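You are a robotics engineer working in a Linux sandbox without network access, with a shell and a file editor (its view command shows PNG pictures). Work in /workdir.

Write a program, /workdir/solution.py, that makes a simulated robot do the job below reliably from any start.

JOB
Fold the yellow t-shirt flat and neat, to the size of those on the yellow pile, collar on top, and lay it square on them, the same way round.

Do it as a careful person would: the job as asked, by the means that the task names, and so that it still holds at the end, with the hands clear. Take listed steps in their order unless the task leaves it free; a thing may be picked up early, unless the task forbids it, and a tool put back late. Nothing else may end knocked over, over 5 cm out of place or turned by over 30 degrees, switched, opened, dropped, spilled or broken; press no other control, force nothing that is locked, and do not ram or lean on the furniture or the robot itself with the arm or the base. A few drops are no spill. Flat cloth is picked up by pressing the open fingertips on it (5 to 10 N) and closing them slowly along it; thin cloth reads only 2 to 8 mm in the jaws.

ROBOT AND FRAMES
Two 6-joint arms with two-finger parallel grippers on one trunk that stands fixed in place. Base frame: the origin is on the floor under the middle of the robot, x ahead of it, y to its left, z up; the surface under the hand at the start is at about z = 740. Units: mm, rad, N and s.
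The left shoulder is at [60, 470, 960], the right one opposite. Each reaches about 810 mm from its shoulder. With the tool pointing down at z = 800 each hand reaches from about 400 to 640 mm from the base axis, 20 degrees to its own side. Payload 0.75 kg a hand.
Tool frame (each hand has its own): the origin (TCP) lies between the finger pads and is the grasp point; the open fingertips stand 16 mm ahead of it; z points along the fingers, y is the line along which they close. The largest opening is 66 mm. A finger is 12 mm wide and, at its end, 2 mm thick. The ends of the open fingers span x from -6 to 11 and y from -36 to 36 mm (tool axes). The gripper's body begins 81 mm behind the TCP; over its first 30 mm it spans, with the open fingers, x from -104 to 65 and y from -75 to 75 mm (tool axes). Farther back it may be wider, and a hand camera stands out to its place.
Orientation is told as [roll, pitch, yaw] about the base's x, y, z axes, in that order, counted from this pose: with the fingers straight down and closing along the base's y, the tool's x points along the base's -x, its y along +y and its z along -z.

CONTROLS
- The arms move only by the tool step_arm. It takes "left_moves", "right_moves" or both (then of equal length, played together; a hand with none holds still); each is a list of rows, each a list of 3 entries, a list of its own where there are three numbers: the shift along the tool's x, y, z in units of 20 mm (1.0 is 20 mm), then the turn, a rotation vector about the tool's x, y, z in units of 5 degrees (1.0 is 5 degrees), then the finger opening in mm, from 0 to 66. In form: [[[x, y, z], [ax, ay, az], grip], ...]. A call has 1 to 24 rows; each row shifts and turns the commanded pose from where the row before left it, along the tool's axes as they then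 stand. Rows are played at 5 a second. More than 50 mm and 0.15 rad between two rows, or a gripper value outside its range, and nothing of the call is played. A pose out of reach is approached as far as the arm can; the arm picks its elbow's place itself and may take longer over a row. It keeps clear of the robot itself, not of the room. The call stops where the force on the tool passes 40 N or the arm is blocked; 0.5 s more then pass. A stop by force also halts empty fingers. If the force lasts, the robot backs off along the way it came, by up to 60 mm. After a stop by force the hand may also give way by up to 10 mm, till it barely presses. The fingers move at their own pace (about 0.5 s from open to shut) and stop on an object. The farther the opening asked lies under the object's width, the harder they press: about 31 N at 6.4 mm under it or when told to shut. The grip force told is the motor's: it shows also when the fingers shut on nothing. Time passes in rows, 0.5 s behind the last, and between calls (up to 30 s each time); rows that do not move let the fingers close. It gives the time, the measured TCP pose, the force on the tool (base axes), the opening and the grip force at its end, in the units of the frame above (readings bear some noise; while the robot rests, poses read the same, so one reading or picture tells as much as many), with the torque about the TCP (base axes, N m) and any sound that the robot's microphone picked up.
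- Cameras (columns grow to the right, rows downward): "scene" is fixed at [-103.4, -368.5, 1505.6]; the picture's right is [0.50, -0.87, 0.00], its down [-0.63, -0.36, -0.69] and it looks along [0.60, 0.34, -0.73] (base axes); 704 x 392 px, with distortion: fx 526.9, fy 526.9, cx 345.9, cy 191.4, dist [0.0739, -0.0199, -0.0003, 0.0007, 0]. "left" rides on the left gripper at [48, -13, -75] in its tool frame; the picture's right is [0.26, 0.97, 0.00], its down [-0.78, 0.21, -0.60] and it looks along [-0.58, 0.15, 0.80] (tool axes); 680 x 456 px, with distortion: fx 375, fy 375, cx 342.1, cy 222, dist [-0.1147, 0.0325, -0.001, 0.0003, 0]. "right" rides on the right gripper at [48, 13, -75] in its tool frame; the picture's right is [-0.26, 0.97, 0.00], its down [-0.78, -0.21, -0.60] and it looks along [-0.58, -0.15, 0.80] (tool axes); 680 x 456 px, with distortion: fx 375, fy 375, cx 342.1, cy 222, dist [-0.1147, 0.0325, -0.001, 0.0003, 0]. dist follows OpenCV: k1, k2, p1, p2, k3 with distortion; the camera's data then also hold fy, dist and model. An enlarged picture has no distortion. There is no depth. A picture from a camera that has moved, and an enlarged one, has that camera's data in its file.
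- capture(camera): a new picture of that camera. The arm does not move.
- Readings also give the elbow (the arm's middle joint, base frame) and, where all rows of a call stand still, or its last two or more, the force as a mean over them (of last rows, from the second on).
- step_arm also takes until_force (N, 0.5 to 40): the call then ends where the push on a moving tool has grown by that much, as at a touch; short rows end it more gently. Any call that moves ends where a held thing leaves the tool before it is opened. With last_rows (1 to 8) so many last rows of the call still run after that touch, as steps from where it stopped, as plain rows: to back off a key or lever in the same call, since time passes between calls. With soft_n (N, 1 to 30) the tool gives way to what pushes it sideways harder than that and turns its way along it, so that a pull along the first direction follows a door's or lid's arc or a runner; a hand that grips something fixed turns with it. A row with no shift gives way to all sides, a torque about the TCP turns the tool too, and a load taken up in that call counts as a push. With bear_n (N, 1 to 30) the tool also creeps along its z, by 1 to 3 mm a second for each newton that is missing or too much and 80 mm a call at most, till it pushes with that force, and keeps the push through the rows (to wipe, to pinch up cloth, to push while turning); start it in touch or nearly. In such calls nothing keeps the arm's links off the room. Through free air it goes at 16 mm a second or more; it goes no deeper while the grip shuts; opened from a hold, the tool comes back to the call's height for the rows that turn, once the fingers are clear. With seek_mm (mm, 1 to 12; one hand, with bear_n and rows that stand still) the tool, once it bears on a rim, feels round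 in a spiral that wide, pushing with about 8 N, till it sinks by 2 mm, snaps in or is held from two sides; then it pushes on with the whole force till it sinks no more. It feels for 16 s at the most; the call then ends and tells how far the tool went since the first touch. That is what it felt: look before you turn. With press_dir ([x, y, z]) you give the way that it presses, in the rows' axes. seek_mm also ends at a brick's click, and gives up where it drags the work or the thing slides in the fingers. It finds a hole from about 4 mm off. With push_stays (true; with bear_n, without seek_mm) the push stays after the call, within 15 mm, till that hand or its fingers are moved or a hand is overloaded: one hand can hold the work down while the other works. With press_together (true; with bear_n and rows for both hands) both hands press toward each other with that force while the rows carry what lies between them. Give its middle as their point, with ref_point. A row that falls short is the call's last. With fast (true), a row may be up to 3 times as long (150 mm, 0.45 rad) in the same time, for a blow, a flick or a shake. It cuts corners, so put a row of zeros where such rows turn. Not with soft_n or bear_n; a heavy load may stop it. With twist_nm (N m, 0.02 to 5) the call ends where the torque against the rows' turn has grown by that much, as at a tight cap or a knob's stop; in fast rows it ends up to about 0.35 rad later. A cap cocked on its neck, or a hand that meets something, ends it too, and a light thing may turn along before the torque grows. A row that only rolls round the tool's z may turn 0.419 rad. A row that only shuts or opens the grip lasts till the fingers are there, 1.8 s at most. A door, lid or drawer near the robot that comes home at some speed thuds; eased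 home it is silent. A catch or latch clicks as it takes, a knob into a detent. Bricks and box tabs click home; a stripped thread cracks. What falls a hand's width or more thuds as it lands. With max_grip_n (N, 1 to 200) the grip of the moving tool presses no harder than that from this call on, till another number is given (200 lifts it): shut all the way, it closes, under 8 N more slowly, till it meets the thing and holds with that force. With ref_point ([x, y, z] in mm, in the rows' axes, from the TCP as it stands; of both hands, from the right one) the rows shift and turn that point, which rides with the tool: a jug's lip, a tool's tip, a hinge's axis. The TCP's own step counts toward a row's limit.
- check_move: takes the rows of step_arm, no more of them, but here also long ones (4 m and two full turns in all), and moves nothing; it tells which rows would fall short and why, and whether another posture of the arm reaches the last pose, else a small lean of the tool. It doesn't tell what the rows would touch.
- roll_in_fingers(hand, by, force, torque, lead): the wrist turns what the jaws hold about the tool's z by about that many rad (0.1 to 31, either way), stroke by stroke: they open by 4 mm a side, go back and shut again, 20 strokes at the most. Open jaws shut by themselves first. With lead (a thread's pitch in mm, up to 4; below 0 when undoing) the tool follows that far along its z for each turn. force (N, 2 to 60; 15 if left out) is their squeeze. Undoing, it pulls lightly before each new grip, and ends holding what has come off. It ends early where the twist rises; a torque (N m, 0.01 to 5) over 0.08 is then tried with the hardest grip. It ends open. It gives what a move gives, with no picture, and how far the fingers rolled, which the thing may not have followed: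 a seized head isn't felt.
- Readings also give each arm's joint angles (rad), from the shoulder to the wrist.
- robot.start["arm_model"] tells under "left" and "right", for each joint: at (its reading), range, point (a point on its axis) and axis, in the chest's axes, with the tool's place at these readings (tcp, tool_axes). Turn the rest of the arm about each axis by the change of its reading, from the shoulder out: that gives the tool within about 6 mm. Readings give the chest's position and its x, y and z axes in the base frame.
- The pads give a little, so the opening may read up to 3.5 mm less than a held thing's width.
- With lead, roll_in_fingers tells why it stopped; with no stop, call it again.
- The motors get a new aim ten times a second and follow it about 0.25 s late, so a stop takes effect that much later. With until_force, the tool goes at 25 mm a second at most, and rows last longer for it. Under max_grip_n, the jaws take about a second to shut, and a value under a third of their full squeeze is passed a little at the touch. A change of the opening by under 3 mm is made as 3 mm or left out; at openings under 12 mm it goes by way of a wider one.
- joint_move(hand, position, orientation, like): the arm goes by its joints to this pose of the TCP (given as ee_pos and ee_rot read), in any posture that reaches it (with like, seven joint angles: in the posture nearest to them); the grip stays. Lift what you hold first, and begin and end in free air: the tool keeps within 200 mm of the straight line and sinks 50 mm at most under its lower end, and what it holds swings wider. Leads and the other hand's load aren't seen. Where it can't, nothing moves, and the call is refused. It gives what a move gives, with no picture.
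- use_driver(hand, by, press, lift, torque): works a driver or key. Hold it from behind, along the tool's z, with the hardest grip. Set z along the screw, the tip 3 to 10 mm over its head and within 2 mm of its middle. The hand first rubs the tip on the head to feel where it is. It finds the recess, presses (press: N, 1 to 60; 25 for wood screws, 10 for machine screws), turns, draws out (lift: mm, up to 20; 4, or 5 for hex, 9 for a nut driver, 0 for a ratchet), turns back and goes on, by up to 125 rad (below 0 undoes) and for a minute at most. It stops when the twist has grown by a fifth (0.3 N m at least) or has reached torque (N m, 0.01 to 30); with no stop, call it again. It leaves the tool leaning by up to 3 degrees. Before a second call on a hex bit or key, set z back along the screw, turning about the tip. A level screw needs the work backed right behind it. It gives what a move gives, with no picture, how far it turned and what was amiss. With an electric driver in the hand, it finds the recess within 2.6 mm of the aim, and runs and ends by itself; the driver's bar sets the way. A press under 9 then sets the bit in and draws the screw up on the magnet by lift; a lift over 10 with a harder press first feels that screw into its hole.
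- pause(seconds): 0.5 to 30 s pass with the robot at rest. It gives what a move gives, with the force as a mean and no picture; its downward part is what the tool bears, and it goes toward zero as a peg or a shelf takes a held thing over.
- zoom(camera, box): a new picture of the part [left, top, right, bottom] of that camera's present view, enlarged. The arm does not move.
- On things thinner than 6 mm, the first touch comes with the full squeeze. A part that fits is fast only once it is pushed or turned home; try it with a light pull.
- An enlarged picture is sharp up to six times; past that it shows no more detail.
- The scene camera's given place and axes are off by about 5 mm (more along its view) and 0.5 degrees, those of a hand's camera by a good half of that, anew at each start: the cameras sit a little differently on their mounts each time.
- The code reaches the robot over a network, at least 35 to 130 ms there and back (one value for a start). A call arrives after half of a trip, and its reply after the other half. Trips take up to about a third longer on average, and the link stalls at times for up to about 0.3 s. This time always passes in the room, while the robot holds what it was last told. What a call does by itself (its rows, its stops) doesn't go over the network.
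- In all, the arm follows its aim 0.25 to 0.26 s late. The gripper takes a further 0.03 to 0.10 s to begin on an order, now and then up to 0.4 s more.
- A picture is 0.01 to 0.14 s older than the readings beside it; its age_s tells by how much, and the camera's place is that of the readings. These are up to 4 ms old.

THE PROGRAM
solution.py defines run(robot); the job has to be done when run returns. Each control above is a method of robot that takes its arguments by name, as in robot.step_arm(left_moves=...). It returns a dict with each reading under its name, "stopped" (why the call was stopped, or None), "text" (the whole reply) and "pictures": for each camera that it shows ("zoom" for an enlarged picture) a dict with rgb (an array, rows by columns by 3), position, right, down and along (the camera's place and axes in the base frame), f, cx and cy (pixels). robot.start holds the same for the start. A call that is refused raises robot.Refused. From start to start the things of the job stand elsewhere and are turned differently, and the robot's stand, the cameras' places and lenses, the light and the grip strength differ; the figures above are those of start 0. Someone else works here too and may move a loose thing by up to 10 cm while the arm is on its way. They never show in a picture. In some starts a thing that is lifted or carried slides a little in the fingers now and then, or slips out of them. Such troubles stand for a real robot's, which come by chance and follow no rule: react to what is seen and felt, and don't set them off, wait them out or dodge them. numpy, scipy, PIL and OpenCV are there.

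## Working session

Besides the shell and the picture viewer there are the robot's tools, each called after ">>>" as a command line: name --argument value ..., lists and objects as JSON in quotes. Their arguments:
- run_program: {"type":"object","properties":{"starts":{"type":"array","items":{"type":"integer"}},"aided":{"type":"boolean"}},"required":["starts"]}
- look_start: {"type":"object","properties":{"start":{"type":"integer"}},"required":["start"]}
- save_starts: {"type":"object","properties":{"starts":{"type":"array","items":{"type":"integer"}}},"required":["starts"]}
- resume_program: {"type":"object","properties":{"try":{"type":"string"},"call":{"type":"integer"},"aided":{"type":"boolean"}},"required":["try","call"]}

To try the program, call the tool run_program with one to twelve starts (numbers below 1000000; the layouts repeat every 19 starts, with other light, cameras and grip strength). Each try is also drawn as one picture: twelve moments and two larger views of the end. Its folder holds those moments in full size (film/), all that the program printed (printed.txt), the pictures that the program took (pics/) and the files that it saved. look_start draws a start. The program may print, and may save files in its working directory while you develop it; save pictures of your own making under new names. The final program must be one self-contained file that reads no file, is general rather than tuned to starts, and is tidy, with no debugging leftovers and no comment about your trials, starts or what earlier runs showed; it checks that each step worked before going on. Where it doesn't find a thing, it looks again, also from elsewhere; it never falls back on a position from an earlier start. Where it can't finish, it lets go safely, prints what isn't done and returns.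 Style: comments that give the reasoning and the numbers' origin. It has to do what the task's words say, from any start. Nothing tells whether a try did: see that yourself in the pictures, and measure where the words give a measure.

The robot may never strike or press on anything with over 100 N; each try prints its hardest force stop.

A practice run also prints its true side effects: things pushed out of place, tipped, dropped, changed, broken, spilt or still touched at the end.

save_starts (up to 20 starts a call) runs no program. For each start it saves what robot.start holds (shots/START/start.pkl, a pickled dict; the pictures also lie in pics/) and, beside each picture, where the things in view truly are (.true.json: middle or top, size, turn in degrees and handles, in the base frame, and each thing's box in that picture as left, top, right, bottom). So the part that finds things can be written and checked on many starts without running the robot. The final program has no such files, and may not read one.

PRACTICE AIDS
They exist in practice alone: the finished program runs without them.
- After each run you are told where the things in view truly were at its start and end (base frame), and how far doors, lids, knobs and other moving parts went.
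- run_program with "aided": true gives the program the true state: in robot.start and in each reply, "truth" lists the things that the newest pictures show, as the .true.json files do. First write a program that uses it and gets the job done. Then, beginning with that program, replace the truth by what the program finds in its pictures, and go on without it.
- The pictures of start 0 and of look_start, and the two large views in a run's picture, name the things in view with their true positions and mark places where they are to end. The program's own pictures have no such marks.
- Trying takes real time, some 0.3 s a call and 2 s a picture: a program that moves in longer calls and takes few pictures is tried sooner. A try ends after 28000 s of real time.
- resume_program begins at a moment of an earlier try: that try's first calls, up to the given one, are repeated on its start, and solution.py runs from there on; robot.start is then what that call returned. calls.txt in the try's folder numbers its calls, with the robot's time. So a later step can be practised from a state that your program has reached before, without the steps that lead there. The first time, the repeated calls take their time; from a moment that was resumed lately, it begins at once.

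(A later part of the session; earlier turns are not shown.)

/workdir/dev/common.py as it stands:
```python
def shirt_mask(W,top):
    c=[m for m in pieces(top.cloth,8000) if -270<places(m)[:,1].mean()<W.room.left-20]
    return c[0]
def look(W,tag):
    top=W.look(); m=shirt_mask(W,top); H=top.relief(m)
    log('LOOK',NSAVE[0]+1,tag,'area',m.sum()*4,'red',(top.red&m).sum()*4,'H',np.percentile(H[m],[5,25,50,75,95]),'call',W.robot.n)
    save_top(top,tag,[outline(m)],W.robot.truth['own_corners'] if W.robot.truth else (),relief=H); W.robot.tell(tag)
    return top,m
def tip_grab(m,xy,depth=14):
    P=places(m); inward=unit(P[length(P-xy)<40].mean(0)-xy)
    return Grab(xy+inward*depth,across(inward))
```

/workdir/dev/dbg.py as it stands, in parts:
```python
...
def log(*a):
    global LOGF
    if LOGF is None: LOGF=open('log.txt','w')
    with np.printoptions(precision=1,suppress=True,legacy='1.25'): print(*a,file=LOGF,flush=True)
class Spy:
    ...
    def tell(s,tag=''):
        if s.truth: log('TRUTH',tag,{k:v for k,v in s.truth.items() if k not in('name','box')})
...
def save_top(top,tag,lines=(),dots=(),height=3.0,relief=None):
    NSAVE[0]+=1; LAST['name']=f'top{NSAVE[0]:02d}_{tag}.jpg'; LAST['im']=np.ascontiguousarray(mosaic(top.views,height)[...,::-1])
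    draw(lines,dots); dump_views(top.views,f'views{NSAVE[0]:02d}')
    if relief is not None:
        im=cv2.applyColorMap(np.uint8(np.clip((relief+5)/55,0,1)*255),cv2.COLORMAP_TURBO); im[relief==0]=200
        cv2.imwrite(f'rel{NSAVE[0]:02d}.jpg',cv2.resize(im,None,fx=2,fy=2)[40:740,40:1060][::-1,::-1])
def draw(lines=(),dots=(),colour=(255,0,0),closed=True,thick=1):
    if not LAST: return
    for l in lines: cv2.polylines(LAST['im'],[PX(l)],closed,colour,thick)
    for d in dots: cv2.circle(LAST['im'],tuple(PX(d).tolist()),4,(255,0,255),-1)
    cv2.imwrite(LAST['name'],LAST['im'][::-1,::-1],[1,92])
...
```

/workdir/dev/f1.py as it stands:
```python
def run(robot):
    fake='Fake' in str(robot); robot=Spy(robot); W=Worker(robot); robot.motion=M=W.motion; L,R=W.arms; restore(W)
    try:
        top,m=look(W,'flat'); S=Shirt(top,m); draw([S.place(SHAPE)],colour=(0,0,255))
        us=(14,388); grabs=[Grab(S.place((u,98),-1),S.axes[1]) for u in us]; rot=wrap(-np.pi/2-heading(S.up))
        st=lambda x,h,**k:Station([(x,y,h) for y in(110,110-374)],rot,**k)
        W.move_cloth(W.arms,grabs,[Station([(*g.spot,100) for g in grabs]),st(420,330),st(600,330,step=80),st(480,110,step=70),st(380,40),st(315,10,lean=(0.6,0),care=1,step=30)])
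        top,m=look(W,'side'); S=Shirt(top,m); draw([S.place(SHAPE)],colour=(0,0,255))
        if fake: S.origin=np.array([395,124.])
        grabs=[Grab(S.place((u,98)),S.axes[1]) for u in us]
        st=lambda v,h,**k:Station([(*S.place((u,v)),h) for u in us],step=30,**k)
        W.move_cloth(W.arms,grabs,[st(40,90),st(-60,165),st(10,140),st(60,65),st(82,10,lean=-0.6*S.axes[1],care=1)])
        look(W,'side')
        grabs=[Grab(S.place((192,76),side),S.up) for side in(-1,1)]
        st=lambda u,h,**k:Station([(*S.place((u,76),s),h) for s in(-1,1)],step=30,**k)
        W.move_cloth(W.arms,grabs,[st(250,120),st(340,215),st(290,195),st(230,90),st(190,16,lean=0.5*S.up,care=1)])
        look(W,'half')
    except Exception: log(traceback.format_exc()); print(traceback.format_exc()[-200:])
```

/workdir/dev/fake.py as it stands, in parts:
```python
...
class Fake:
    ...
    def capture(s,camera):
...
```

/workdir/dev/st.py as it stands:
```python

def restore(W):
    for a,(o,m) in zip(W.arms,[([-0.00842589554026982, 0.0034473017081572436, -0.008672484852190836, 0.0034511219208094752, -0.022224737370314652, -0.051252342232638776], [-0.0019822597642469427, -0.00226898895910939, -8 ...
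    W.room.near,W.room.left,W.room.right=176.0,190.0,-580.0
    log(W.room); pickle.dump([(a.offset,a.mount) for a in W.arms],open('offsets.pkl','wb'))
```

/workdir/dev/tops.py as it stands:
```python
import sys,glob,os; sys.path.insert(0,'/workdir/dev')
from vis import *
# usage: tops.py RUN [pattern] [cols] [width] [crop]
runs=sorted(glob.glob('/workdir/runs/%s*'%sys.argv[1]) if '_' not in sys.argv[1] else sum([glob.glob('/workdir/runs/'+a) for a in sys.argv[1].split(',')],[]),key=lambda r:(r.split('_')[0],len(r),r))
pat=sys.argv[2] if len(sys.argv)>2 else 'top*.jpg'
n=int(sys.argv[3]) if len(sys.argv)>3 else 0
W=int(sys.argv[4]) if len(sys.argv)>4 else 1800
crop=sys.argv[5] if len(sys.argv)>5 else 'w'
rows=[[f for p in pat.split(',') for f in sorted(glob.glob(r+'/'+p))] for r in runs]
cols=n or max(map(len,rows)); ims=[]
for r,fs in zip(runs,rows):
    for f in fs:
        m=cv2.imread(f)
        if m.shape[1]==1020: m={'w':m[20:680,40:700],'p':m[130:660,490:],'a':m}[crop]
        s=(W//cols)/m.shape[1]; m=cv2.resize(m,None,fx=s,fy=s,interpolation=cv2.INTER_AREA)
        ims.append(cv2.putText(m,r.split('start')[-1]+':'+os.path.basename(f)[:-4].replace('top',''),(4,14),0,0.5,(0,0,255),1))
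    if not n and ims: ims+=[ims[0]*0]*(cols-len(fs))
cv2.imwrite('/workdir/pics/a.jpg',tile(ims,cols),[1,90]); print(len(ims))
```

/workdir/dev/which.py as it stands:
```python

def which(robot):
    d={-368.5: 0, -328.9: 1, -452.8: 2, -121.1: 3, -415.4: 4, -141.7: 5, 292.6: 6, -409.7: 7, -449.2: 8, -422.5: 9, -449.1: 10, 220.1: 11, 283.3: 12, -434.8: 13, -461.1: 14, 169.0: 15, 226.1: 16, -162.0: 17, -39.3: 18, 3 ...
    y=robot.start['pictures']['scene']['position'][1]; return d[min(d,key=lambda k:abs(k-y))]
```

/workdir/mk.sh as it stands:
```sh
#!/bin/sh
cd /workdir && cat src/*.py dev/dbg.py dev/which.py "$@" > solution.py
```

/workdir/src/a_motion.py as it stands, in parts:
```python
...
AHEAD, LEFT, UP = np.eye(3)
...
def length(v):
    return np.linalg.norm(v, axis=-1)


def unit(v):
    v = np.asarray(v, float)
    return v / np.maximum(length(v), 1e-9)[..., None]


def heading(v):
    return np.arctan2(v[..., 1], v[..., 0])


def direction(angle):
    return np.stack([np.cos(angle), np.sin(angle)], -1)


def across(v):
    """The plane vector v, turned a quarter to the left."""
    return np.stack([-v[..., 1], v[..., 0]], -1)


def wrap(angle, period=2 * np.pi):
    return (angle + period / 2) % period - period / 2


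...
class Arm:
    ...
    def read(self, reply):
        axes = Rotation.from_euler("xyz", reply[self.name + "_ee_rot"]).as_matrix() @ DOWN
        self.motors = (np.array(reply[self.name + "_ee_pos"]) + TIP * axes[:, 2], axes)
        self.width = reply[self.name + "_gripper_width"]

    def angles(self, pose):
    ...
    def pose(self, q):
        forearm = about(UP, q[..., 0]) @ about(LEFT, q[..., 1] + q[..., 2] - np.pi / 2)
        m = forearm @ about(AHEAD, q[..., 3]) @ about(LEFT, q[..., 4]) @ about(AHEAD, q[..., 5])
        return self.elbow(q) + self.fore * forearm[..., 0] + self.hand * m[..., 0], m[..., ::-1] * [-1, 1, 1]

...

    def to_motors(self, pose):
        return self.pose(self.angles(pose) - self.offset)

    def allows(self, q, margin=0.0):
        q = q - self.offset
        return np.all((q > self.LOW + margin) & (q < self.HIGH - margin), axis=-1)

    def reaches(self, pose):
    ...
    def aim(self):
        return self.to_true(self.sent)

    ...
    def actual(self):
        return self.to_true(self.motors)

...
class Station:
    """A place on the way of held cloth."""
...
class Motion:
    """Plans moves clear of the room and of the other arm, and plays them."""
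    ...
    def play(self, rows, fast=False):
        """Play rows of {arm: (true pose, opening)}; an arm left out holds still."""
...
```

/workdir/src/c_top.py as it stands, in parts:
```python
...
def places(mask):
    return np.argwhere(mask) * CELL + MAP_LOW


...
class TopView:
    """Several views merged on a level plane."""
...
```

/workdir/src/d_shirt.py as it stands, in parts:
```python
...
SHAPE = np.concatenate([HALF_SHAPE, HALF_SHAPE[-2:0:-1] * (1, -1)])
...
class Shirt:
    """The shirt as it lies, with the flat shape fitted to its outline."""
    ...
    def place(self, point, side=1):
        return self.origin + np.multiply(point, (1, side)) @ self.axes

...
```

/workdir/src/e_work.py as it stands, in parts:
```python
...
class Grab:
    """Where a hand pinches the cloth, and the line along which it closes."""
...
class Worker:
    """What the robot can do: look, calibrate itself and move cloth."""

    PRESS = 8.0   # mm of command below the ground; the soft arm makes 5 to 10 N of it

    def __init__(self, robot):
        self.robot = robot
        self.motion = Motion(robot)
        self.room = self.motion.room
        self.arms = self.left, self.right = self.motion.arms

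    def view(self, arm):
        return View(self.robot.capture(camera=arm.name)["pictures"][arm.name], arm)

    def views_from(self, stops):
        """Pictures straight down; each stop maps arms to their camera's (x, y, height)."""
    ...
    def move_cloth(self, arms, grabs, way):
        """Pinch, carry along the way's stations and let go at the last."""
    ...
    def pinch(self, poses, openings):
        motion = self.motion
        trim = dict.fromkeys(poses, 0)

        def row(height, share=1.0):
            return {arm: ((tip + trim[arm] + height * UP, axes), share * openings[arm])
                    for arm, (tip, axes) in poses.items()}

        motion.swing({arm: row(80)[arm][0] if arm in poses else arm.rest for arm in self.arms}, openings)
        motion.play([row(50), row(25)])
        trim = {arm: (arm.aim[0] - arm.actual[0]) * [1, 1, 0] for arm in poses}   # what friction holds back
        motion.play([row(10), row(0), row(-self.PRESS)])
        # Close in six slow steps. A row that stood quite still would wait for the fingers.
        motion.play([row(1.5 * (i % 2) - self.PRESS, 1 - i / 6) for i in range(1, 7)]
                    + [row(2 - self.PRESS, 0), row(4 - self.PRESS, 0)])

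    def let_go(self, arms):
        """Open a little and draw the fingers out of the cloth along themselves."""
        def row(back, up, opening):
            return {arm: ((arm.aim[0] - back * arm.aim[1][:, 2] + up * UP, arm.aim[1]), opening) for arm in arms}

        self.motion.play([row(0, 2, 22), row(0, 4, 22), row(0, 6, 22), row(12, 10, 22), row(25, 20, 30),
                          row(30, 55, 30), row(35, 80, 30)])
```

```bash
cd /workdir; grep -v TRUTH runs/009_start7/log.txt | cut -c1-200 | head -32; python3 dev/tops.py 009 'top*.jpg,rel02.jpg,film/11*' 4 1900 w
```

```text
Room(near=176.0, left=190.0, right=-580.0)
  #1 rows 4 t 160.9 real 1 | l at [ 473  126 1137] err [-5  1  6] F [-7  7 -5] w 66.1 | r at [ 491 -170 1150] err [-2 -1  7] F [-2 -2 -1] w 66.1
  #4 rows 4 t 162.4 real 4 | l at [ 410  161 1156] err [ 0 -1 -1] F [ 6 -9  5] w 66.1 | r at [ 410 -221 1155] err [ 0  1 -1] F [5 8 6] w 66.1
LOOK 1 flat area 133676 red 4200 H [ 3.5  4.3  5.5  8.6 19.1] call 6
MOVE ['left', 'right'] [(array([340.1, 129.5]), 3.0), (array([ 359.6, -244. ]), 3.0)] to [[315, 110, 10], [315, -264, 10]]
  plan cost 1.05 cpu 1.5 [('l', 'off', 0.0, 'z0', array([-0. ,  0.2]), 'z1', array([0.3, 0. ])), ('r', 'off', -0.0, 'z0', array([-0., -0.]), 'z1', array([ 0.3, -0.2]))]
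  #7 rows 6 t 168.6 real 13 | l at [345 127 834] err [ 5 -3 14] F [ 0 -1  2] w 33.8 | r at [ 363 -238  830] err [ 4  6 10] F [1 1 4] w 33.8
  #8 rows 2 t 169.6 real 15 | l at [347 126 778] err [ 7 -4 12] F [ 0 -2  2] w 33.8 | r at [ 364 -237  775] err [ 4  7 10] F [1 1 3] w 33.8
  #9 rows 3 t 170.7 real 18 | l at [342 132 744] err [ 8 -2 12] F [1 0 2] w 33.8 | r at [ 361 -243  742] err [ 5  8 10] F [0 0 8] w 34.2
  #10 rows 8 t 172.9 real 30 | l at [341 133 743] err [ 7 -1  7] F [0 0 2] w 2.7 | r at [ 362 -242  742] err [6 9 6] F [3 2 8] w 4.9
  #11 rows 2 t 173.9 real 36 | l at [340 135 750] err [ 0  6 -5] F [ 0  0 -3] w 2.7 | r at [ 356 -244  750] err [-4  0 -5] F [ 0 -1 -5] w 4.2
  #12 rows 24 t 179.3 real 60 | l at [322 112 752] err [7 2 2] F [ 3 -5 -3] w 2.7 | r at [ 320 -258  753] err [5 6 3] F [0 2 2] w 3.8
  #13 rows 7 t 181.2 real 68 | l at [304 118 860] err [ 1  8 -3] F [ 0  0 -5] w 30.4 | r at [ 302 -257  859] err [-1  1 -3] F [ 1  0 -4] w 30.0
  #14 rows 10 t 183.8 real 70 | l at [ 476  124 1137] err [-2  0  6] F [-4  5 -3] w 65.4 | r at [ 487 -170 1147] err [-6  0  4] F [-7 -9 -7] w 65.7
  #17 rows 4 t 185.2 real 73 | l at [ 414  161 1157] err [ 4 -1  0] F [  7 -10   5] w 65.4 | r at [ 407 -224 1154] err [-3 -2 -3] F [5 7 6] w 65.7
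LOOK 2 side area 110736 red 4092 H [ 3.8  4.8  8.  15.2 22.4] call 19
MOVE ['left', 'right'] [(array([508., 111.]), -0.0), (array([ 508., -263.]), -0.0)] to [[492.0, 111.0, 10.0], [492.0, -263.0, 10.0]]
  plan cost 0.65 cpu 0.9 [('l', 'off', 0.0, 'z0', array([-0.,  0.]), 'z1', array([-0.2,  0. ])), ('r', 'off', 0.0, 'z0', array([-0.,  0.]), 'z1', array([-0.3,  0. ]))]
  #20 rows 6 t 190.4 real 80 | l at [512 117 829] err [4 6 9] F [-6  6  1] w 33.4 | r at [ 513 -257  827] err [5 6 7] F [2 1 3] w 33.8
  #21 rows 2 t 191.4 real 81 | l at [517 112 779] err [ 9  1 14] F [ 2 -2  2] w 33.4 | r at [ 513 -256  773] err [4 7 8] F [2 0 2] w 33.8
  #22 rows 3 t 192.5 real 84 | l at [506 110 745] err [ 6  0 12] F [ 2 -1  2] w 33.4 | r at [ 507 -261  742] err [ 3  9 10] F [1 0 9] w 34.2
  #23 rows 8 t 194.7 real 95 | l at [504 109 743] err [ 4 -1  7] F [-6  5  3] w 2.3 | r at [ 506 -261  742] err [2 9 5] F [3 3 5] w 4.6
  #24 rows 2 t 195.7 real 100 | l at [509 109 757] err [ 1 -2  2] F [-9  7  0] w 2.3 | r at [ 503 -261  748] err [-5  2 -7] F [-2 -2 -3] w 4.2
  #25 rows 20 t 200.2 real 118 | l at [493 113 758] err [1 2 8] F [-11   9   2] w 2.3 | r at [ 489 -255  755] err [-3  8  5] F [-8 -3  3] w 4.2
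  #26 rows 7 t 202.2 real 125 | l at [498 113 857] err [ 1  1 -7] F [ 1 -1 -3] w 30.4 | r at [ 499 -261  848] err [ -5   2 -15] F [ 1  0 -4] w 30.0
  #27 rows 6 t 203.4 real 127 | l at [499 112 870] err [  20  -13 -257] F [-2  1  1] w 66.1 | r at [ 507 -240  896] err [  15  -72 -249] F [ 0  1 -3] w 66.1
     > left hand out of reach, approached as far as the arm can: row 1 (row 1: the arm is stretched; short by 47.0 mm and 0.297 rad)
Traceback (most recent call last):
  File "solution.py", line 919, in run
    look(W,'side')
    ~~~~^^^^^^^^^^
  File "solution.py", line 899, in look
4
```

View /workdir/pics/a.jpg

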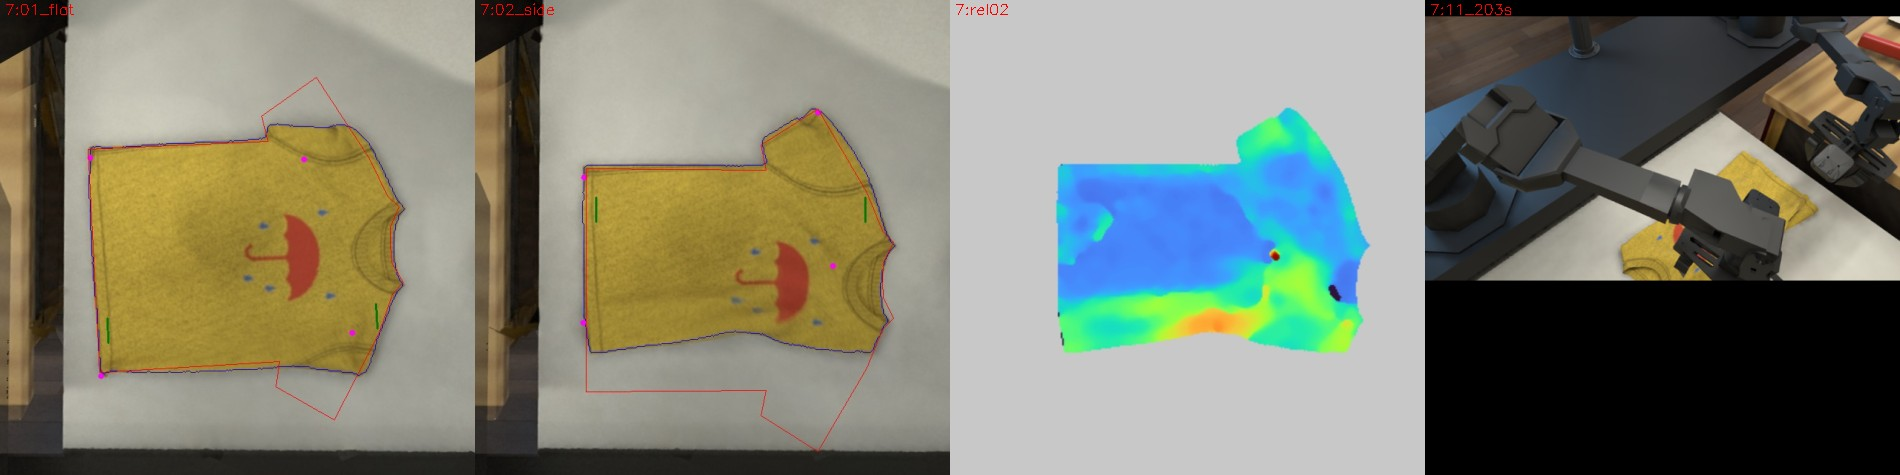

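```bash
cd /workdir && python3 - <<'E'
s=open('src/a_motion.py').read()
s=s.replace('''    def to_motors(self, pose):
        return self.pose(self.angles(pose) - self.offset)
''','''    def to_motors(self, pose):
        """The pose to command; one that would lock the elbow straight is drawn in."""
        tip, axes = pose
        wrist = tip - self.hand * axes[:, 2] - self.shoulder
        excess = max(length(wrist) - (self.upper + self.fore) * np.cos(0.3 / 2), 0)
        return self.pose(self.angles((tip - excess * unit(wrist), axes)) - self.offset)
''')
open('src/a_motion.py','w').write(s)
s=open('src/e_work.py').read()
a=s.index('        trim = {arm: (arm.aim'); b=s.index('    def let_go')
s=s[:a]+'''        trim = {arm: arm.aim[0] - arm.actual[0] for arm in poses}   # what friction holds back
        friction = {arm: arm.force[2] for arm in poses}
        motion.play([row(12), row(4), row(0)])
        for _ in range(5):   # the task asks for 5 to 10 N
            light = [arm for arm in poses if arm.force[2] - friction[arm] < 5]
            if not light:
                break
            trim.update({arm: trim[arm] - 2.5 * UP for arm in light})
            motion.play([row(0)])
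        # Close in six slow steps. A row that stood quite still would wait for the fingers.
        motion.play([row(-1.0 * (i % 2), 1 - i / 6) for i in range(1, 7)] + [row(1, 0), row(2, 0)])

'''+s[b:]
s=s.replace('''    PRESS = 8.0   # mm of command below the ground; the soft arm makes 5 to 10 N of it

''','')
open('src/e_work.py','w').write(s)
s=open('src/a_motion.py').read()
s=s.replace('''        self.width = reply''','''        self.force = np.array(reply[self.name + "_force"])
        self.width = reply''')
open('src/a_motion.py','w').write(s)
s=open('dev/f1.py').read()
s=s.replace("for y in(110,110-374)","for y in(115,115-392)")
s=s.replace("h) for u in us],step=30","h) for u in (5,397)],step=30")
open('dev/f1.py','w').write(s)
E
./mk.sh dev/st.py dev/common.py dev/f1.py
```

```text
(no output)
```

>>> resume_program --try "008_start7" --call 105 --aided true

```text
start 7: the program ran to its end; ended at 238 s after 48 calls; force stops 0; side effects: none; picture: runs/010_start7/film.png
truly, at the start (base frame, mm): yellow t-shirt middle [384.0, -96.0, 762.0], its own corners (two of the hem, then the upper outer ends) [[337.0, -125.0, 743.0], [387.0, -90.0, 742.0], [424.0, -154.0, 741.0], [327.0, 13.0, 742.0]], the middle of its top edge [425.0, -56.0, 742.0], 22% lying open; folded yellow t-shirt middle [462.0, -498.0, 771.0], turned -109.0 degrees; folded yellow t-shirt middle [457.0, -504.0, 750.0], turned -112.0 degrees
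truly, at the end (base frame, mm): yellow t-shirt middle [409.0, -132.0, 759.0], its own corners (two of the hem, then the upper outer ends) [[530.0, -84.0, 742.0], [320.0, -197.0, 753.0], [369.0, -175.0, 743.0], [507.0, -149.0, 741.0]], the middle of its top edge [427.0, -226.0, 742.0], 30% lying open
```

```bash
cd /workdir; grep -v 'TRUTH\|w 6[56]' runs/010_start7/log.txt | cut -c1-170 | head -52; python3 dev/tops.py 010 'top0[2-9]*.jpg,rel0[2-9].jpg' 3 1500 w
```

```text
Room(near=176.0, left=190.0, right=-580.0)
LOOK 1 flat area 133716 red 4208 H [ 3.7  4.4  5.7  9.  19.4] call 6
MOVE ['left', 'right'] [(array([340.1, 129.5]), 3.0), (array([ 359.6, -244. ]), 3.0)] to [[315, 115, 10], [315, -277, 10]]
  plan cost 1.05 cpu 1.4 [('l', 'off', 0.0, 'z0', array([-0. ,  0.2]), 'z1', array([0.3, 0. ])), ('r', 'off', 0.0, 'z0', array([-0., -0.]), 'z1', array([0.2, 0. ]))]
  #7 rows 14 t 169.5 real 12 | l at [346 129 828] err [6 0 8] F [0 0 2] w 33.8 | r at [ 360 -240  828] err [0 4 8] F [1 1 4] w 33.8
  #8 rows 2 t 170.5 real 13 | l at [347 127 774] err [ 7 -2  9] F [ 2 -2  3] w 33.8 | r at [ 362 -238  774] err [3 6 9] F [0 1 3] w 33.8
  #9 rows 3 t 171.7 real 16 | l at [341 131 743] err [ 9 -1 12] F [0 1 6] w 33.8 | r at [ 362 -242  742] err [ 5  7 11] F [-2 -3 13] w 34.2
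  #10 rows 1 t 172.4 real 18 | l at [342 130 743] err [ 9 -1 14] F [-2  2 14] w 34.2 | r at [ 362 -242  742] err [ 5  7 11] F [-2 -2 12] w 34.2
  #11 rows 8 t 174.5 real 29 | l at [340 127 742] err [ 7 -4 12] F [-2  2 11] w 4.2 | r at [ 363 -241  742] err [6 9 9] F [-1 -1 11] w 5.3
  #12 rows 2 t 176.0 real 35 | l at [340 134 750] err [ 0  4 -5] F [ 0 -1 -4] w 3.8 | r at [ 358 -242  751] err [-2  2 -4] F [ 2  2 -5] w 3.0
  #13 rows 24 t 181.4 real 54 | l at [320 116 753] err [5 1 3] F [ 3 -5 -3] w 3.8 | r at [ 317 -274  750] err [2 3 0] F [ 4  4 -3] w 3.0
  #14 rows 7 t 183.3 real 59 | l at [307 122 858] err [ 4  7 -5] F [ 1  0 -4] w 29.6 | r at [ 309 -277  860] err [ 0  0 -4] F [ 0 -1 -4] w 30.0
LOOK 2 side area 116624 red 4548 H [ 3.   4.3  6.1 10.  16.7] call 20
MOVE ['left', 'right'] [(array([502., 105.]), -0.0), (array([ 502., -269.]), -0.0)] to [[486.0, 114.0, 10.0], [486.0, -278.0, 10.0]]
  plan cost 0.65 cpu 0.9 [('l', 'off', 0.0, 'z0', array([ 0., -0.]), 'z1', array([-0.2,  0. ])), ('r', 'off', 0.0, 'z0', array([-0., -0.]), 'z1', array([-0.3, -0. ]))]
  #21 rows 6 t 193.4 real 70 | l at [508 108 828] err [6 3 8] F [-10   8   1] w 33.8 | r at [ 506 -262  830] err [ 4  7 10] F [ 3 -1  3] w 33.8
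  #22 rows 2 t 194.4 real 71 | l at [510 106 778] err [ 8  1 13] F [-2  1  2] w 33.8 | r at [ 506 -262  773] err [4 7 8] F [0 0 2] w 33.8
  #23 rows 3 t 195.6 real 73 | l at [500 104 743] err [ 6  0 16] F [-1  3  6] w 33.8 | r at [ 502 -266  742] err [ 3 10 10] F [-2 -1  7] w 34.2
  #24 rows 1 t 196.3 real 76 | l at [501 103 743] err [ 7 -1 18] F [-1  1 10] w 33.8 | r at [ 502 -266  742] err [ 3 10 10] F [-2 -1  7] w 33.8
  #25 rows 8 t 198.5 real 85 | l at [502 101 743] err [ 8 -4 16] F [-5  4  9] w 4.9 | r at [ 502 -265  742] err [ 4 11  7] F [0 1 6] w 4.6
  #26 rows 2 t 200.0 real 92 | l at [503 103 757] err [ 2 -2  2] F [-8  5  0] w 3.0 | r at [ 497 -266  746] err [-6  3 -9] F [ 1  0 -5] w 4.2
  #27 rows 20 t 204.5 real 125 | l at [484 112 757] err [-2 -2  7] F [-9  6  2] w 3.0 | r at [ 482 -269  753] err [-4  9  3] F [-8 -2  3] w 4.2
  #28 rows 7 t 206.5 real 135 | l at [491 115 853] err [  0   0 -11] F [ 0 -1 -3] w 30.0 | r at [ 493 -274  854] err [-5  3 -9] F [ 1  1 -4] w 30.0
LOOK 3 side area 86804 red 4392 H [ 3.5  6.3 10.9 16.1 21.7] call 34
MOVE ['left', 'right'] [(array([328., -73.]), -90.0), (array([480., -73.]), -90.0)] to [[328.0, -71.0, 16.0], [480.0, -71.0, 16.0]]
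  plan cost 1.19 cpu 0.8 [('l', 'off', 0.0, 'z0', array([ 0.3, -0. ]), 'z1', array([ 0.2, -0.3])), ('r', 'off', 0.0, 'z0', array([0., 0.]), 'z1', array([0. , 0.2]))]
  #35 rows 24 t 217.1 real 150 | l at [329 -70 827] err [1 3 7] F [-2  7  0] w 33.8 | r at [ 500 -138  931] err [ 20 -65 111] F [-8 -6 -2] w 33.8
  #36 rows 3 t 218.3 real 151 | l at [329 -70 827] err [1 3 7] F [-2  7  2] w 33.8 | r at [475 -68 827] err [-5  5  7] F [-9 -9  0] w 33.8
  #37 rows 2 t 219.2 real 152 | l at [330 -75 776] err [ 2 -2 11] F [0 1 2] w 33.8 | r at [479 -67 777] err [-1  6 12] F [1 2 2] w 33.8
  #38 rows 3 t 220.5 real 157 | l at [332 -76 746] err [ 5 -4 17] F [-5 11 12] w 34.2 | r at [481 -71 744] err [ 0  8 16] F [-4 -4  9] w 33.8
  #39 rows 8 t 222.7 real 173 | l at [333 -77 747] err [ 7 -6 15] F [ 2 -9  9] w 4.2 | r at [483 -71 744] err [ 1  8 13] F [-5 -5 10] w 5.3
  #40 rows 2 t 224.1 real 184 | l at [331 -70 748] err [ 3  3 -7] F [  5 -13  -4] w 4.2 | r at [477 -73 749] err [-3  0 -6] F [11 10 -4] w 2.3
  #41 rows 20 t 228.7 real 210 | l at [333 -69 762] err [5 2 6] F [ 3 -6 -1] w 3.4 | r at [477 -69 764] err [-3  2  8] F [-7 -6  3] w 2.3
  #42 rows 7 t 230.7 real 219 | l at [323 -51 856] err [  1   8 -12] F [ 0  1 -4] w 30.4 | r at [474 -75 860] err [ -6   2 -11] F [ 0  1 -5] w 30.0
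LOOK 4 half area 44208 red 1824 H [ 5.1 19.9 29.8 42.1 58.9] call 48
6
```

View /workdir/pics/a.jpg

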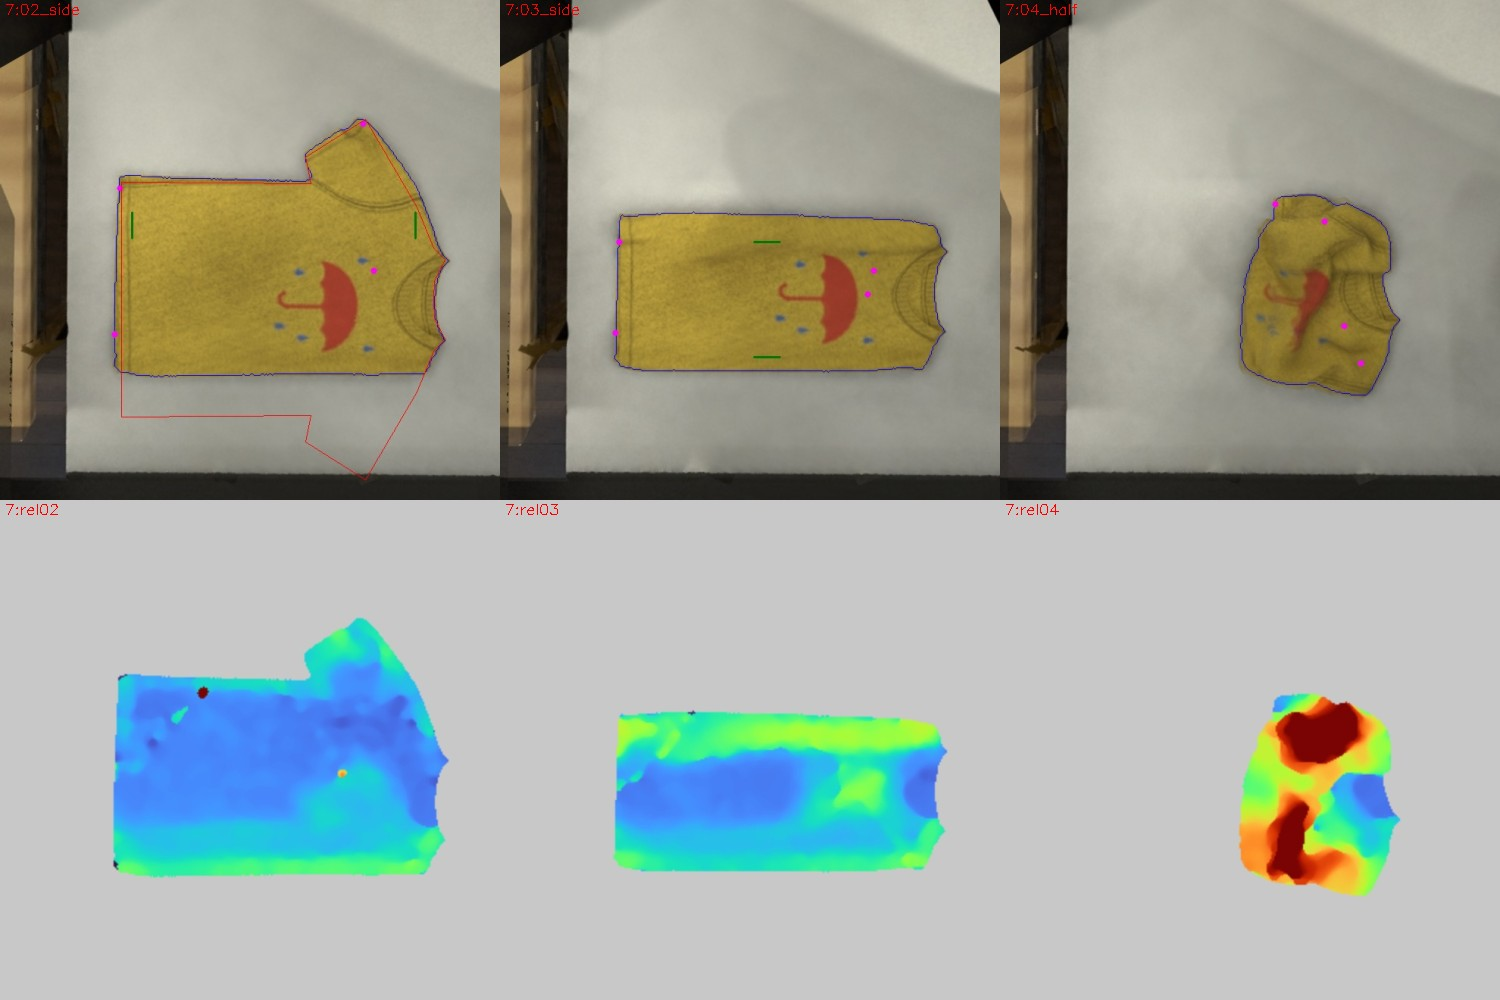

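```bash
cd /workdir && ls runs/010_start7/film; cat runs/010_start7/calls.txt | sed -n '1,3p;30,36p;135,141p'; python3 dev/tops.py 010 'film/09*,film/1*' 3 1800 w
```

```text
00_158s.png
01_170s.png
02_170s.png
03_181s.png
04_193s.png
05_193s.png
06_205s.png
07_205s.png
08_217s.png
09_229s.png
10_229s.png
11_238s.png
1 2.9 s step_arm
2 2.9 s capture
3 3.0 s capture
30 25.7 s capture
31 27.5 s step_arm
32 27.5 s capture
33 29.1 s step_arm
34 29.1 s capture
35 30.9 s step_arm
36 30.9 s capture
135 208.1 s capture
136 208.2 s capture
137 209.5 s step_arm
138 209.6 s capture
139 209.6 s capture
140 217.1 s step_arm
141 218.3 s step_arm
3
```

View /workdir/pics/a.jpg

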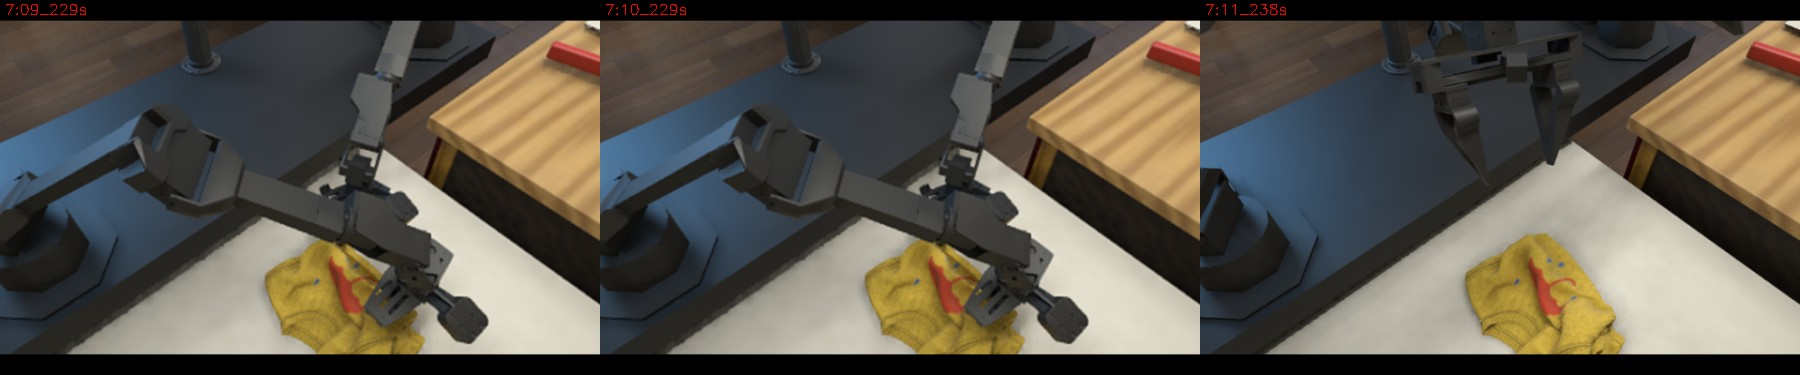

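```bash
cd /workdir && cat >> dev/dbg.py <<'E'
FILM=[0,0]
_play=Motion.play
def _pl(self,rows,fast=False):
    if not FILM[0] or len(rows)<10 or not any(g==0 for _,g in rows[0].values()): return _play(self,rows,fast)
    for i in range(0,len(rows),FILM[0]):
        _play(self,rows[i:i+FILM[0]],fast); snap(self)
def snap(M):
    p=M.robot.capture(camera='scene')['pictures']['scene']; FILM[1]+=1
    cv2.imwrite(f'snap{FILM[1]:02d}.jpg',np.ascontiguousarray(p['rgb'][...,::-1]))
Motion.play=_pl
E
cat > dev/f2.py <<'E'

def edge_at(S,u,side,inset):
    Q=(S.points-S.origin)@S.axes.T; v=Q[np.abs(Q[:,0]-u)<12,1]*side
    return S.place((u,v.max()-inset),side)
def run(robot):
    fake='Fake' in str(robot); robot=Spy(robot); W=Worker(robot); robot.motion=M=W.motion; L,R=W.arms
    if not fake: restore(W)
    try:
        top,m=look(W,'strip'); S=Shirt(top,m); draw([S.place(SHAPE)],colour=(0,0,255)); FILM[0]=5
        grabs=[Grab(edge_at(S,195,side,11),S.up) for side in(-1,1)]
        half=length(grabs[0].spot-grabs[1].spot)/2+3; mid=(grabs[0].spot+grabs[1].spot)/2
        rot=wrap(np.pi-heading(S.up))
        st=lambda c,h,tw,**k:Station([(*(c+s*half*across(direction(heading(S.up)+tw))),h) for s in(-1,1)],tw,step=30,**k)
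        W.move_cloth(W.arms,grabs,[st(mid,255,0),st((290,-60),255,rot),st((330,-60),200,rot),st((440,-60),70,rot),st((550,-60),20,rot,lean=(-0.5,0),care=1)])
        top,m=look(W,'half')
        P=places(m); yc=(P[:,1].min()+P[:,1].max())/2; x=P[np.abs(P[:,1]-yc)<15,0].max()
        g=Grab(np.array([x-12,yc]),np.array([1.,0]),44)
        pc=np.array([462.,-498]); up=direction(np.radians(-109+90)); tw=wrap(heading(up)-np.pi)
        W.room.right=-680
        at=lambda u,h,**k:Station([(*(pc+u*up),42+h)],tw,step=30,**k)
        W.move_cloth([R],[g],[Station([(x-100,yc,170)],step=30),Station([(x-170,yc,300)],step=30),at(112,255),at(105,215),at(30,150),at(-50,70),at(-100,20,lean=0.6*up,care=1)])
        top=TopView(W.views_from([{R:(470,-420,500)},{R:(470,-520,500)}]),55); save_top(top,'pile',height=55); robot.tell()
    except Exception: log(traceback.format_exc()); print(traceback.format_exc()[-200:])
E
./mk.sh dev/st.py dev/common.py dev/f2.py;  python3 dev/fake.py 7 runs/010_start7/top0[34]*.jpg; grep -v '^  #' /tmp/fk/log.txt | grep -v TRUTH| cut -c1-250
```

```text
LOOK 1 strip area 83660 red 4104 H [4.9 5.  5.1 5.2 5.3] call 6
MOVE ['left', 'right'] [(array([321.6, -86.1]), -81.0), (array([504.9, -57. ]), -81.0)] to [[550.0, 36.0, 20.0], [550.0, -156.0, 20.0]]
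  plan cost 2.70 cpu 1.8 [('l', 'off', -15.0, 'z0', array([ 0.3, -0. ]), 'z1', array([ 0. , -0.5])), ('r', 'off', 0.0, 'z0', array([0.2, 0. ]), 'z1', array([0., 0.]))]
LOOK 2 half area 42208 red 1852 H [4.8 5.  5.1 5.2 5.3] call 39
MOVE ['right'] [(array([ 528., -144.]), 0.0)] to [[367.0, -465.0, 62.0]]
  plan cost 1.17 cpu 1.2 [('r', 'off', 0.0, 'z0', array([0., 0.]), 'z1', array([ 0.2, -0.1]))]
```

```bash
cd /workdir && cat >> dev/common.py <<'E'
def strip_frame(S):
    w,V=np.linalg.eigh(np.cov(S.points.T)); up=V[:,1]*np.sign((S.red.mean(0)-S.centre)@V[:,1])
    S.up=up; S.axes=np.array([up,across(up)]); S.origin=S.centre+up*np.percentile((S.points-S.centre)@up,0.5)
E
sed -i 's/S=Shirt(top,m); draw/S=Shirt(top,m); strip_frame(S); draw/' dev/f2.py; ./mk.sh dev/st.py dev/common.py dev/f2.py
```

```text
(no output)
```

>>> resume_program --try "010_start7" --call 137 --aided true

```text
start 7: the program ran to its end; ended at 285 s after 70 calls; force stops 0; side effects: none; picture: runs/011_start7/film.png
truly, at the start (base frame, mm): yellow t-shirt middle [384.0, -96.0, 762.0], its own corners (two of the hem, then the upper outer ends) [[337.0, -125.0, 743.0], [387.0, -90.0, 742.0], [424.0, -154.0, 741.0], [327.0, 13.0, 742.0]], the middle of its top edge [425.0, -56.0, 742.0], 22% lying open; folded yellow t-shirt middle [462.0, -498.0, 771.0], turned -109.0 degrees; folded yellow t-shirt middle [457.0, -504.0, 750.0], turned -112.0 degrees
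truly, at the end (base frame, mm): yellow t-shirt middle [511.0, -486.0, 800.0], its own corners (two of the hem, then the upper outer ends) [[560.0, -482.0, 795.0], [492.0, -489.0, 785.0], [531.0, -543.0, 783.0], [583.0, -442.0, 741.0]], the middle of its top edge [548.0, -471.0, 783.0], 26% lying open; folded yellow t-shirt middle [462.0, -498.0, 771.0], turned -109.0 degrees; folded yellow t-shirt middle [457.0, -504.0, 750.0], turned -112.0 degrees
```

```bash
cd /workdir; grep -v 'TRUTH\|w 6[56].* w 6[56]' runs/011_start7/log.txt | cut -c1-170 | head -52; python3 dev/tops.py 011 'snap*' 4 1800 w; cp pics/a.jpg pics/b.jpg; python3 dev/tops.py 011 'top*.jpg,rel02.jpg' 2 1600 a
```

```text
Room(near=176.0, left=190.0, right=-580.0)
LOOK 1 strip area 86832 red 4328 H [ 4.1  6.5 11.5 16.3 22.8] call 6
MOVE ['left', 'right'] [(array([320.9, -70.9]), -90.0), (array([505. , -71.8]), -90.0)] to [[550.0, 35.0, 20.0], [550.0, -155.0, 20.0]]
  plan cost 2.30 cpu 1.9 [('l', 'off', 0.0, 'z0', array([ 0.2, -0. ]), 'z1', array([ 0.2, -0.3])), ('r', 'off', 0.0, 'z0', array([ 0.2, -0. ]), 'z1', array([-0.2,  0.3]))
  #7 rows 24 t 222.0 real 15 | l at [320 -67 826] err [-1  4  6] F [ 1 -2  1] w 33.8 | r at [ 520 -137  931] err [ 15 -65 110] F [-8 -6  0] w 33.8
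  #8 rows 3 t 223.2 real 16 | l at [320 -67 826] err [-1  4  6] F [ 2 -4  2] w 33.8 | r at [502 -67 828] err [-3  4  8] F [-8 -8  0] w 33.8
  #9 rows 2 t 224.1 real 17 | l at [321 -70 773] err [0 1 8] F [ 1 -2  2] w 33.8 | r at [509 -67 773] err [4 5 8] F [-1 -1  2] w 33.8
  #10 rows 3 t 225.3 real 20 | l at [321 -70 744] err [ 0  2 12] F [-5 10  8] w 33.8 | r at [508 -69 745] err [ 8  8 14] F [0 2 6] w 33.8
  #11 rows 1 t 226.0 real 24 | l at [321 -70 744] err [ 0  2 12] F [-3  9  7] w 33.8 | r at [508 -69 745] err [ 8  8 16] F [-4 -3 10] w 33.8
  #12 rows 8 t 228.2 real 38 | l at [322 -73 744] err [ 1 -1 10] F [-4  9  5] w 5.7 | r at [511 -69 745] err [10  8 14] F [0 0 9] w 4.9
  #13 rows 2 t 229.7 real 47 | l at [318 -66 746] err [-3  5 -9] F [  4 -12  -4] w 1.9 | r at [508 -71 752] err [ 3  1 -3] F [-5 -6 -1] w 3.4
  #14 rows 5 t 231.3 real 54 | l at [317 -67 897] err [-2  4 -8] F [  7 -14   0] w 1.9 | r at [507 -73 888] err [  0  -1 -17] F [ 1  1 -4] w 3.0
  #16 rows 5 t 232.9 real 64 | l at [315 -54 984] err [  0   4 -10] F [ 6 -8 -1] w 1.9 | r at [486 -79 987] err [ 5  3 -8] F [9 8 1] w 3.0
  #18 rows 5 t 234.6 real 76 | l at [304 -22 987] err [-1  2 -7] F [  5 -10   1] w 1.9 | r at [ 418 -107  989] err [ 5  1 -6] F [6 5 0] w 3.0
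  #20 rows 5 t 236.2 real 91 | l at [296  10 990] err [-1  1 -5] F [ 5 -8  1] w 1.9 | r at [ 349 -129  990] err [ 5  5 -5] F [6 6 0] w 2.7
  #22 rows 5 t 237.8 real 100 | l at [300  42 983] err [-3  7  6] F [-5  7 -3] w 1.9 | r at [ 303 -154  980] err [0 1 3] F [-4 -4 -2] w 2.7
  #24 rows 5 t 239.4 real 109 | l at [382  42 879] err [-3  7  4] F [-6  6 -1] w 1.9 | r at [ 386 -153  876] err [1 2 1] F [-6 -4  1] w 2.7
  #26 rows 5 t 241.0 real 119 | l at [496  41 791] err [1 6 6] F [-9  7  1] w 1.9 | r at [ 499 -153  787] err [4 2 2] F [-8 -6  2] w 2.7
  #28 rows 2 t 242.2 real 126 | l at [547  36 764] err [-3  1  4] F [-9  6  3] w 1.9 | r at [ 554 -154  762] err [4 1 2] F [-13  -6   1] w 2.7
  #30 rows 7 t 244.4 real 135 | l at [538  52 858] err [ -6   5 -14] F [ 2 -2 -3] w 30.0 | r at [ 557 -163  856] err [  1   4 -17] F [ 1  0 -4] w 30.4
LOOK 2 half area 64652 red 3652 H [ 8.3 12.6 17.6 25.8 38. ] call 36
MOVE ['right'] [(array([556., -54.]), 0.0)] to [[367.0, -465.0, 62.0]]
  plan cost 1.61 cpu 0.7 [('r', 'off', -15.0, 'z0', array([0.1, 0.5]), 'z1', array([ 0.3, -0.2]))]
  #37 rows 14 t 254.7 real 147 | l at [ 368  405 1162] err [-2  5  2] F [ 4 -1  5] w 66.1 | r at [557 -52 822] err [1 2 2] F [-9 -6  2] w 44.1
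  #38 rows 2 t 255.7 real 148 | l at [ 368  405 1162] err [-2  5  2] F [ 4 -1  5] w 66.1 | r at [561 -50 771] err [5 4 6] F [1 1 2] w 44.1
  #39 rows 3 t 256.8 real 152 | l at [ 368  405 1162] err [-2  5  2] F [ 4 -1  6] w 66.1 | r at [557 -52 745] err [ 7  7 12] F [-2 -2  4] w 44.1
  #40 rows 1 t 257.6 real 157 | l at [ 368  405 1162] err [-2  5  2] F [5 0 4] w 66.1 | r at [558 -51 745] err [ 7  7 14] F [0 0 6] w 44.1
  #41 rows 1 t 258.3 real 161 | l at [ 367  405 1162] err [-3  5  2] F [ 5 -1  4] w 66.1 | r at [558 -51 745] err [ 7  7 16] F [-7 -5 11] w 44.1
  #42 rows 8 t 260.5 real 173 | l at [ 367  405 1162] err [-3  5  2] F [4 0 4] w 66.1 | r at [555 -47 744] err [ 4 11 13] F [-6 -3  8] w 6.5
  #43 rows 2 t 261.9 real 181 | l at [ 367  405 1162] err [-3  5  2] F [ 4 -1  4] w 66.1 | r at [556 -51 750] err [ 0  3 -5] F [-2 -1 -1] w 2.3
  #44 rows 5 t 263.5 real 188 | l at [ 367  405 1162] err [-3  5  2] F [ 3 -1  3] w 66.1 | r at [486 -51 875] err [ 3  3 -9] F [ 9  8 -2] w 2.3
  #46 rows 5 t 265.1 real 196 | l at [ 367  405 1162] err [-3  5  2] F [ 3 -1  2] w 66.1 | r at [425 -49 981] err [  3   5 -15] F [ 1  1 -4] w 2.3
  #48 rows 5 t 266.7 real 202 | l at [ 367  405 1162] err [-3  5  2] F [ 4 -1  2] w 66.1 | r at [ 418  -95 1031] err [ 4  4 -8] F [8 8 1] w 2.3
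  #50 rows 5 t 268.3 real 209 | l at [ 367  405 1162] err [-3  5  2] F [ 2 -1  2] w 66.1 | r at [ 452 -193 1035] err [ 4  1 -4] F [9 6 3] w 2.3
  #52 rows 5 t 270.0 real 216 | l at [ 367  405 1162] err [-3  5  2] F [ 3 -1  1] w 66.1 | r at [ 484 -291 1032] err [ 1  3 -6] F [ 2  1 -4] w 2.3
  #54 rows 5 t 271.6 real 223 | l at [ 367  405 1162] err [-3  5  2] F [ 3 -1  2] w 66.1 | r at [ 514 -372 1031] err [ 3  3 -7] F [ 4  0 -1] w 2.3
  #56 rows 5 t 273.2 real 229 | l at [ 367  405 1162] err [-3  5  2] F [2 0 1] w 66.1 | r at [ 550 -472 1029] err [ 3  2 -9] F [11  1  2] w 2.3
  #58 rows 5 t 274.8 real 237 | l at [ 367  405 1162] err [-3  5  2] F [3 0 2] w 66.1 | r at [ 565 -527  993] err [ 3  5 -4] F [ 5 -1  1] w 2.3
  #60 rows 5 t 276.4 real 246 | l at [ 367  405 1162] err [-3  5  2] F [ 2 -1  1] w 66.1 | r at [ 475 -496  904] err [ 3  6 -8] F [ 7  0 -1] w 2.3
  #62 rows 5 t 278.0 real 256 | l at [ 367  405 1162] err [-3  5  2] F [ 1 -1  1] w 66.1 | r at [ 395 -468  825] err [ 4  5 -2] F [ 6  2 -2] w 2.3
  #64 rows 2 t 279.0 real 262 | l at [ 367  406 1162] err [-3  5  2] F [1 0 1] w 66.1 | r at [ 374 -459  805] err [7 6 3] F [2 1 3] w 2.3
  #66 rows 7 t 281.0 real 271 | l at [ 367  406 1162] err [-3  5  2] F [2 1 1] w 66.1 | r at [ 358 -457  909] err [ 0  2 -6] F [ 0  0 -5] w 30.4
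19
4
```

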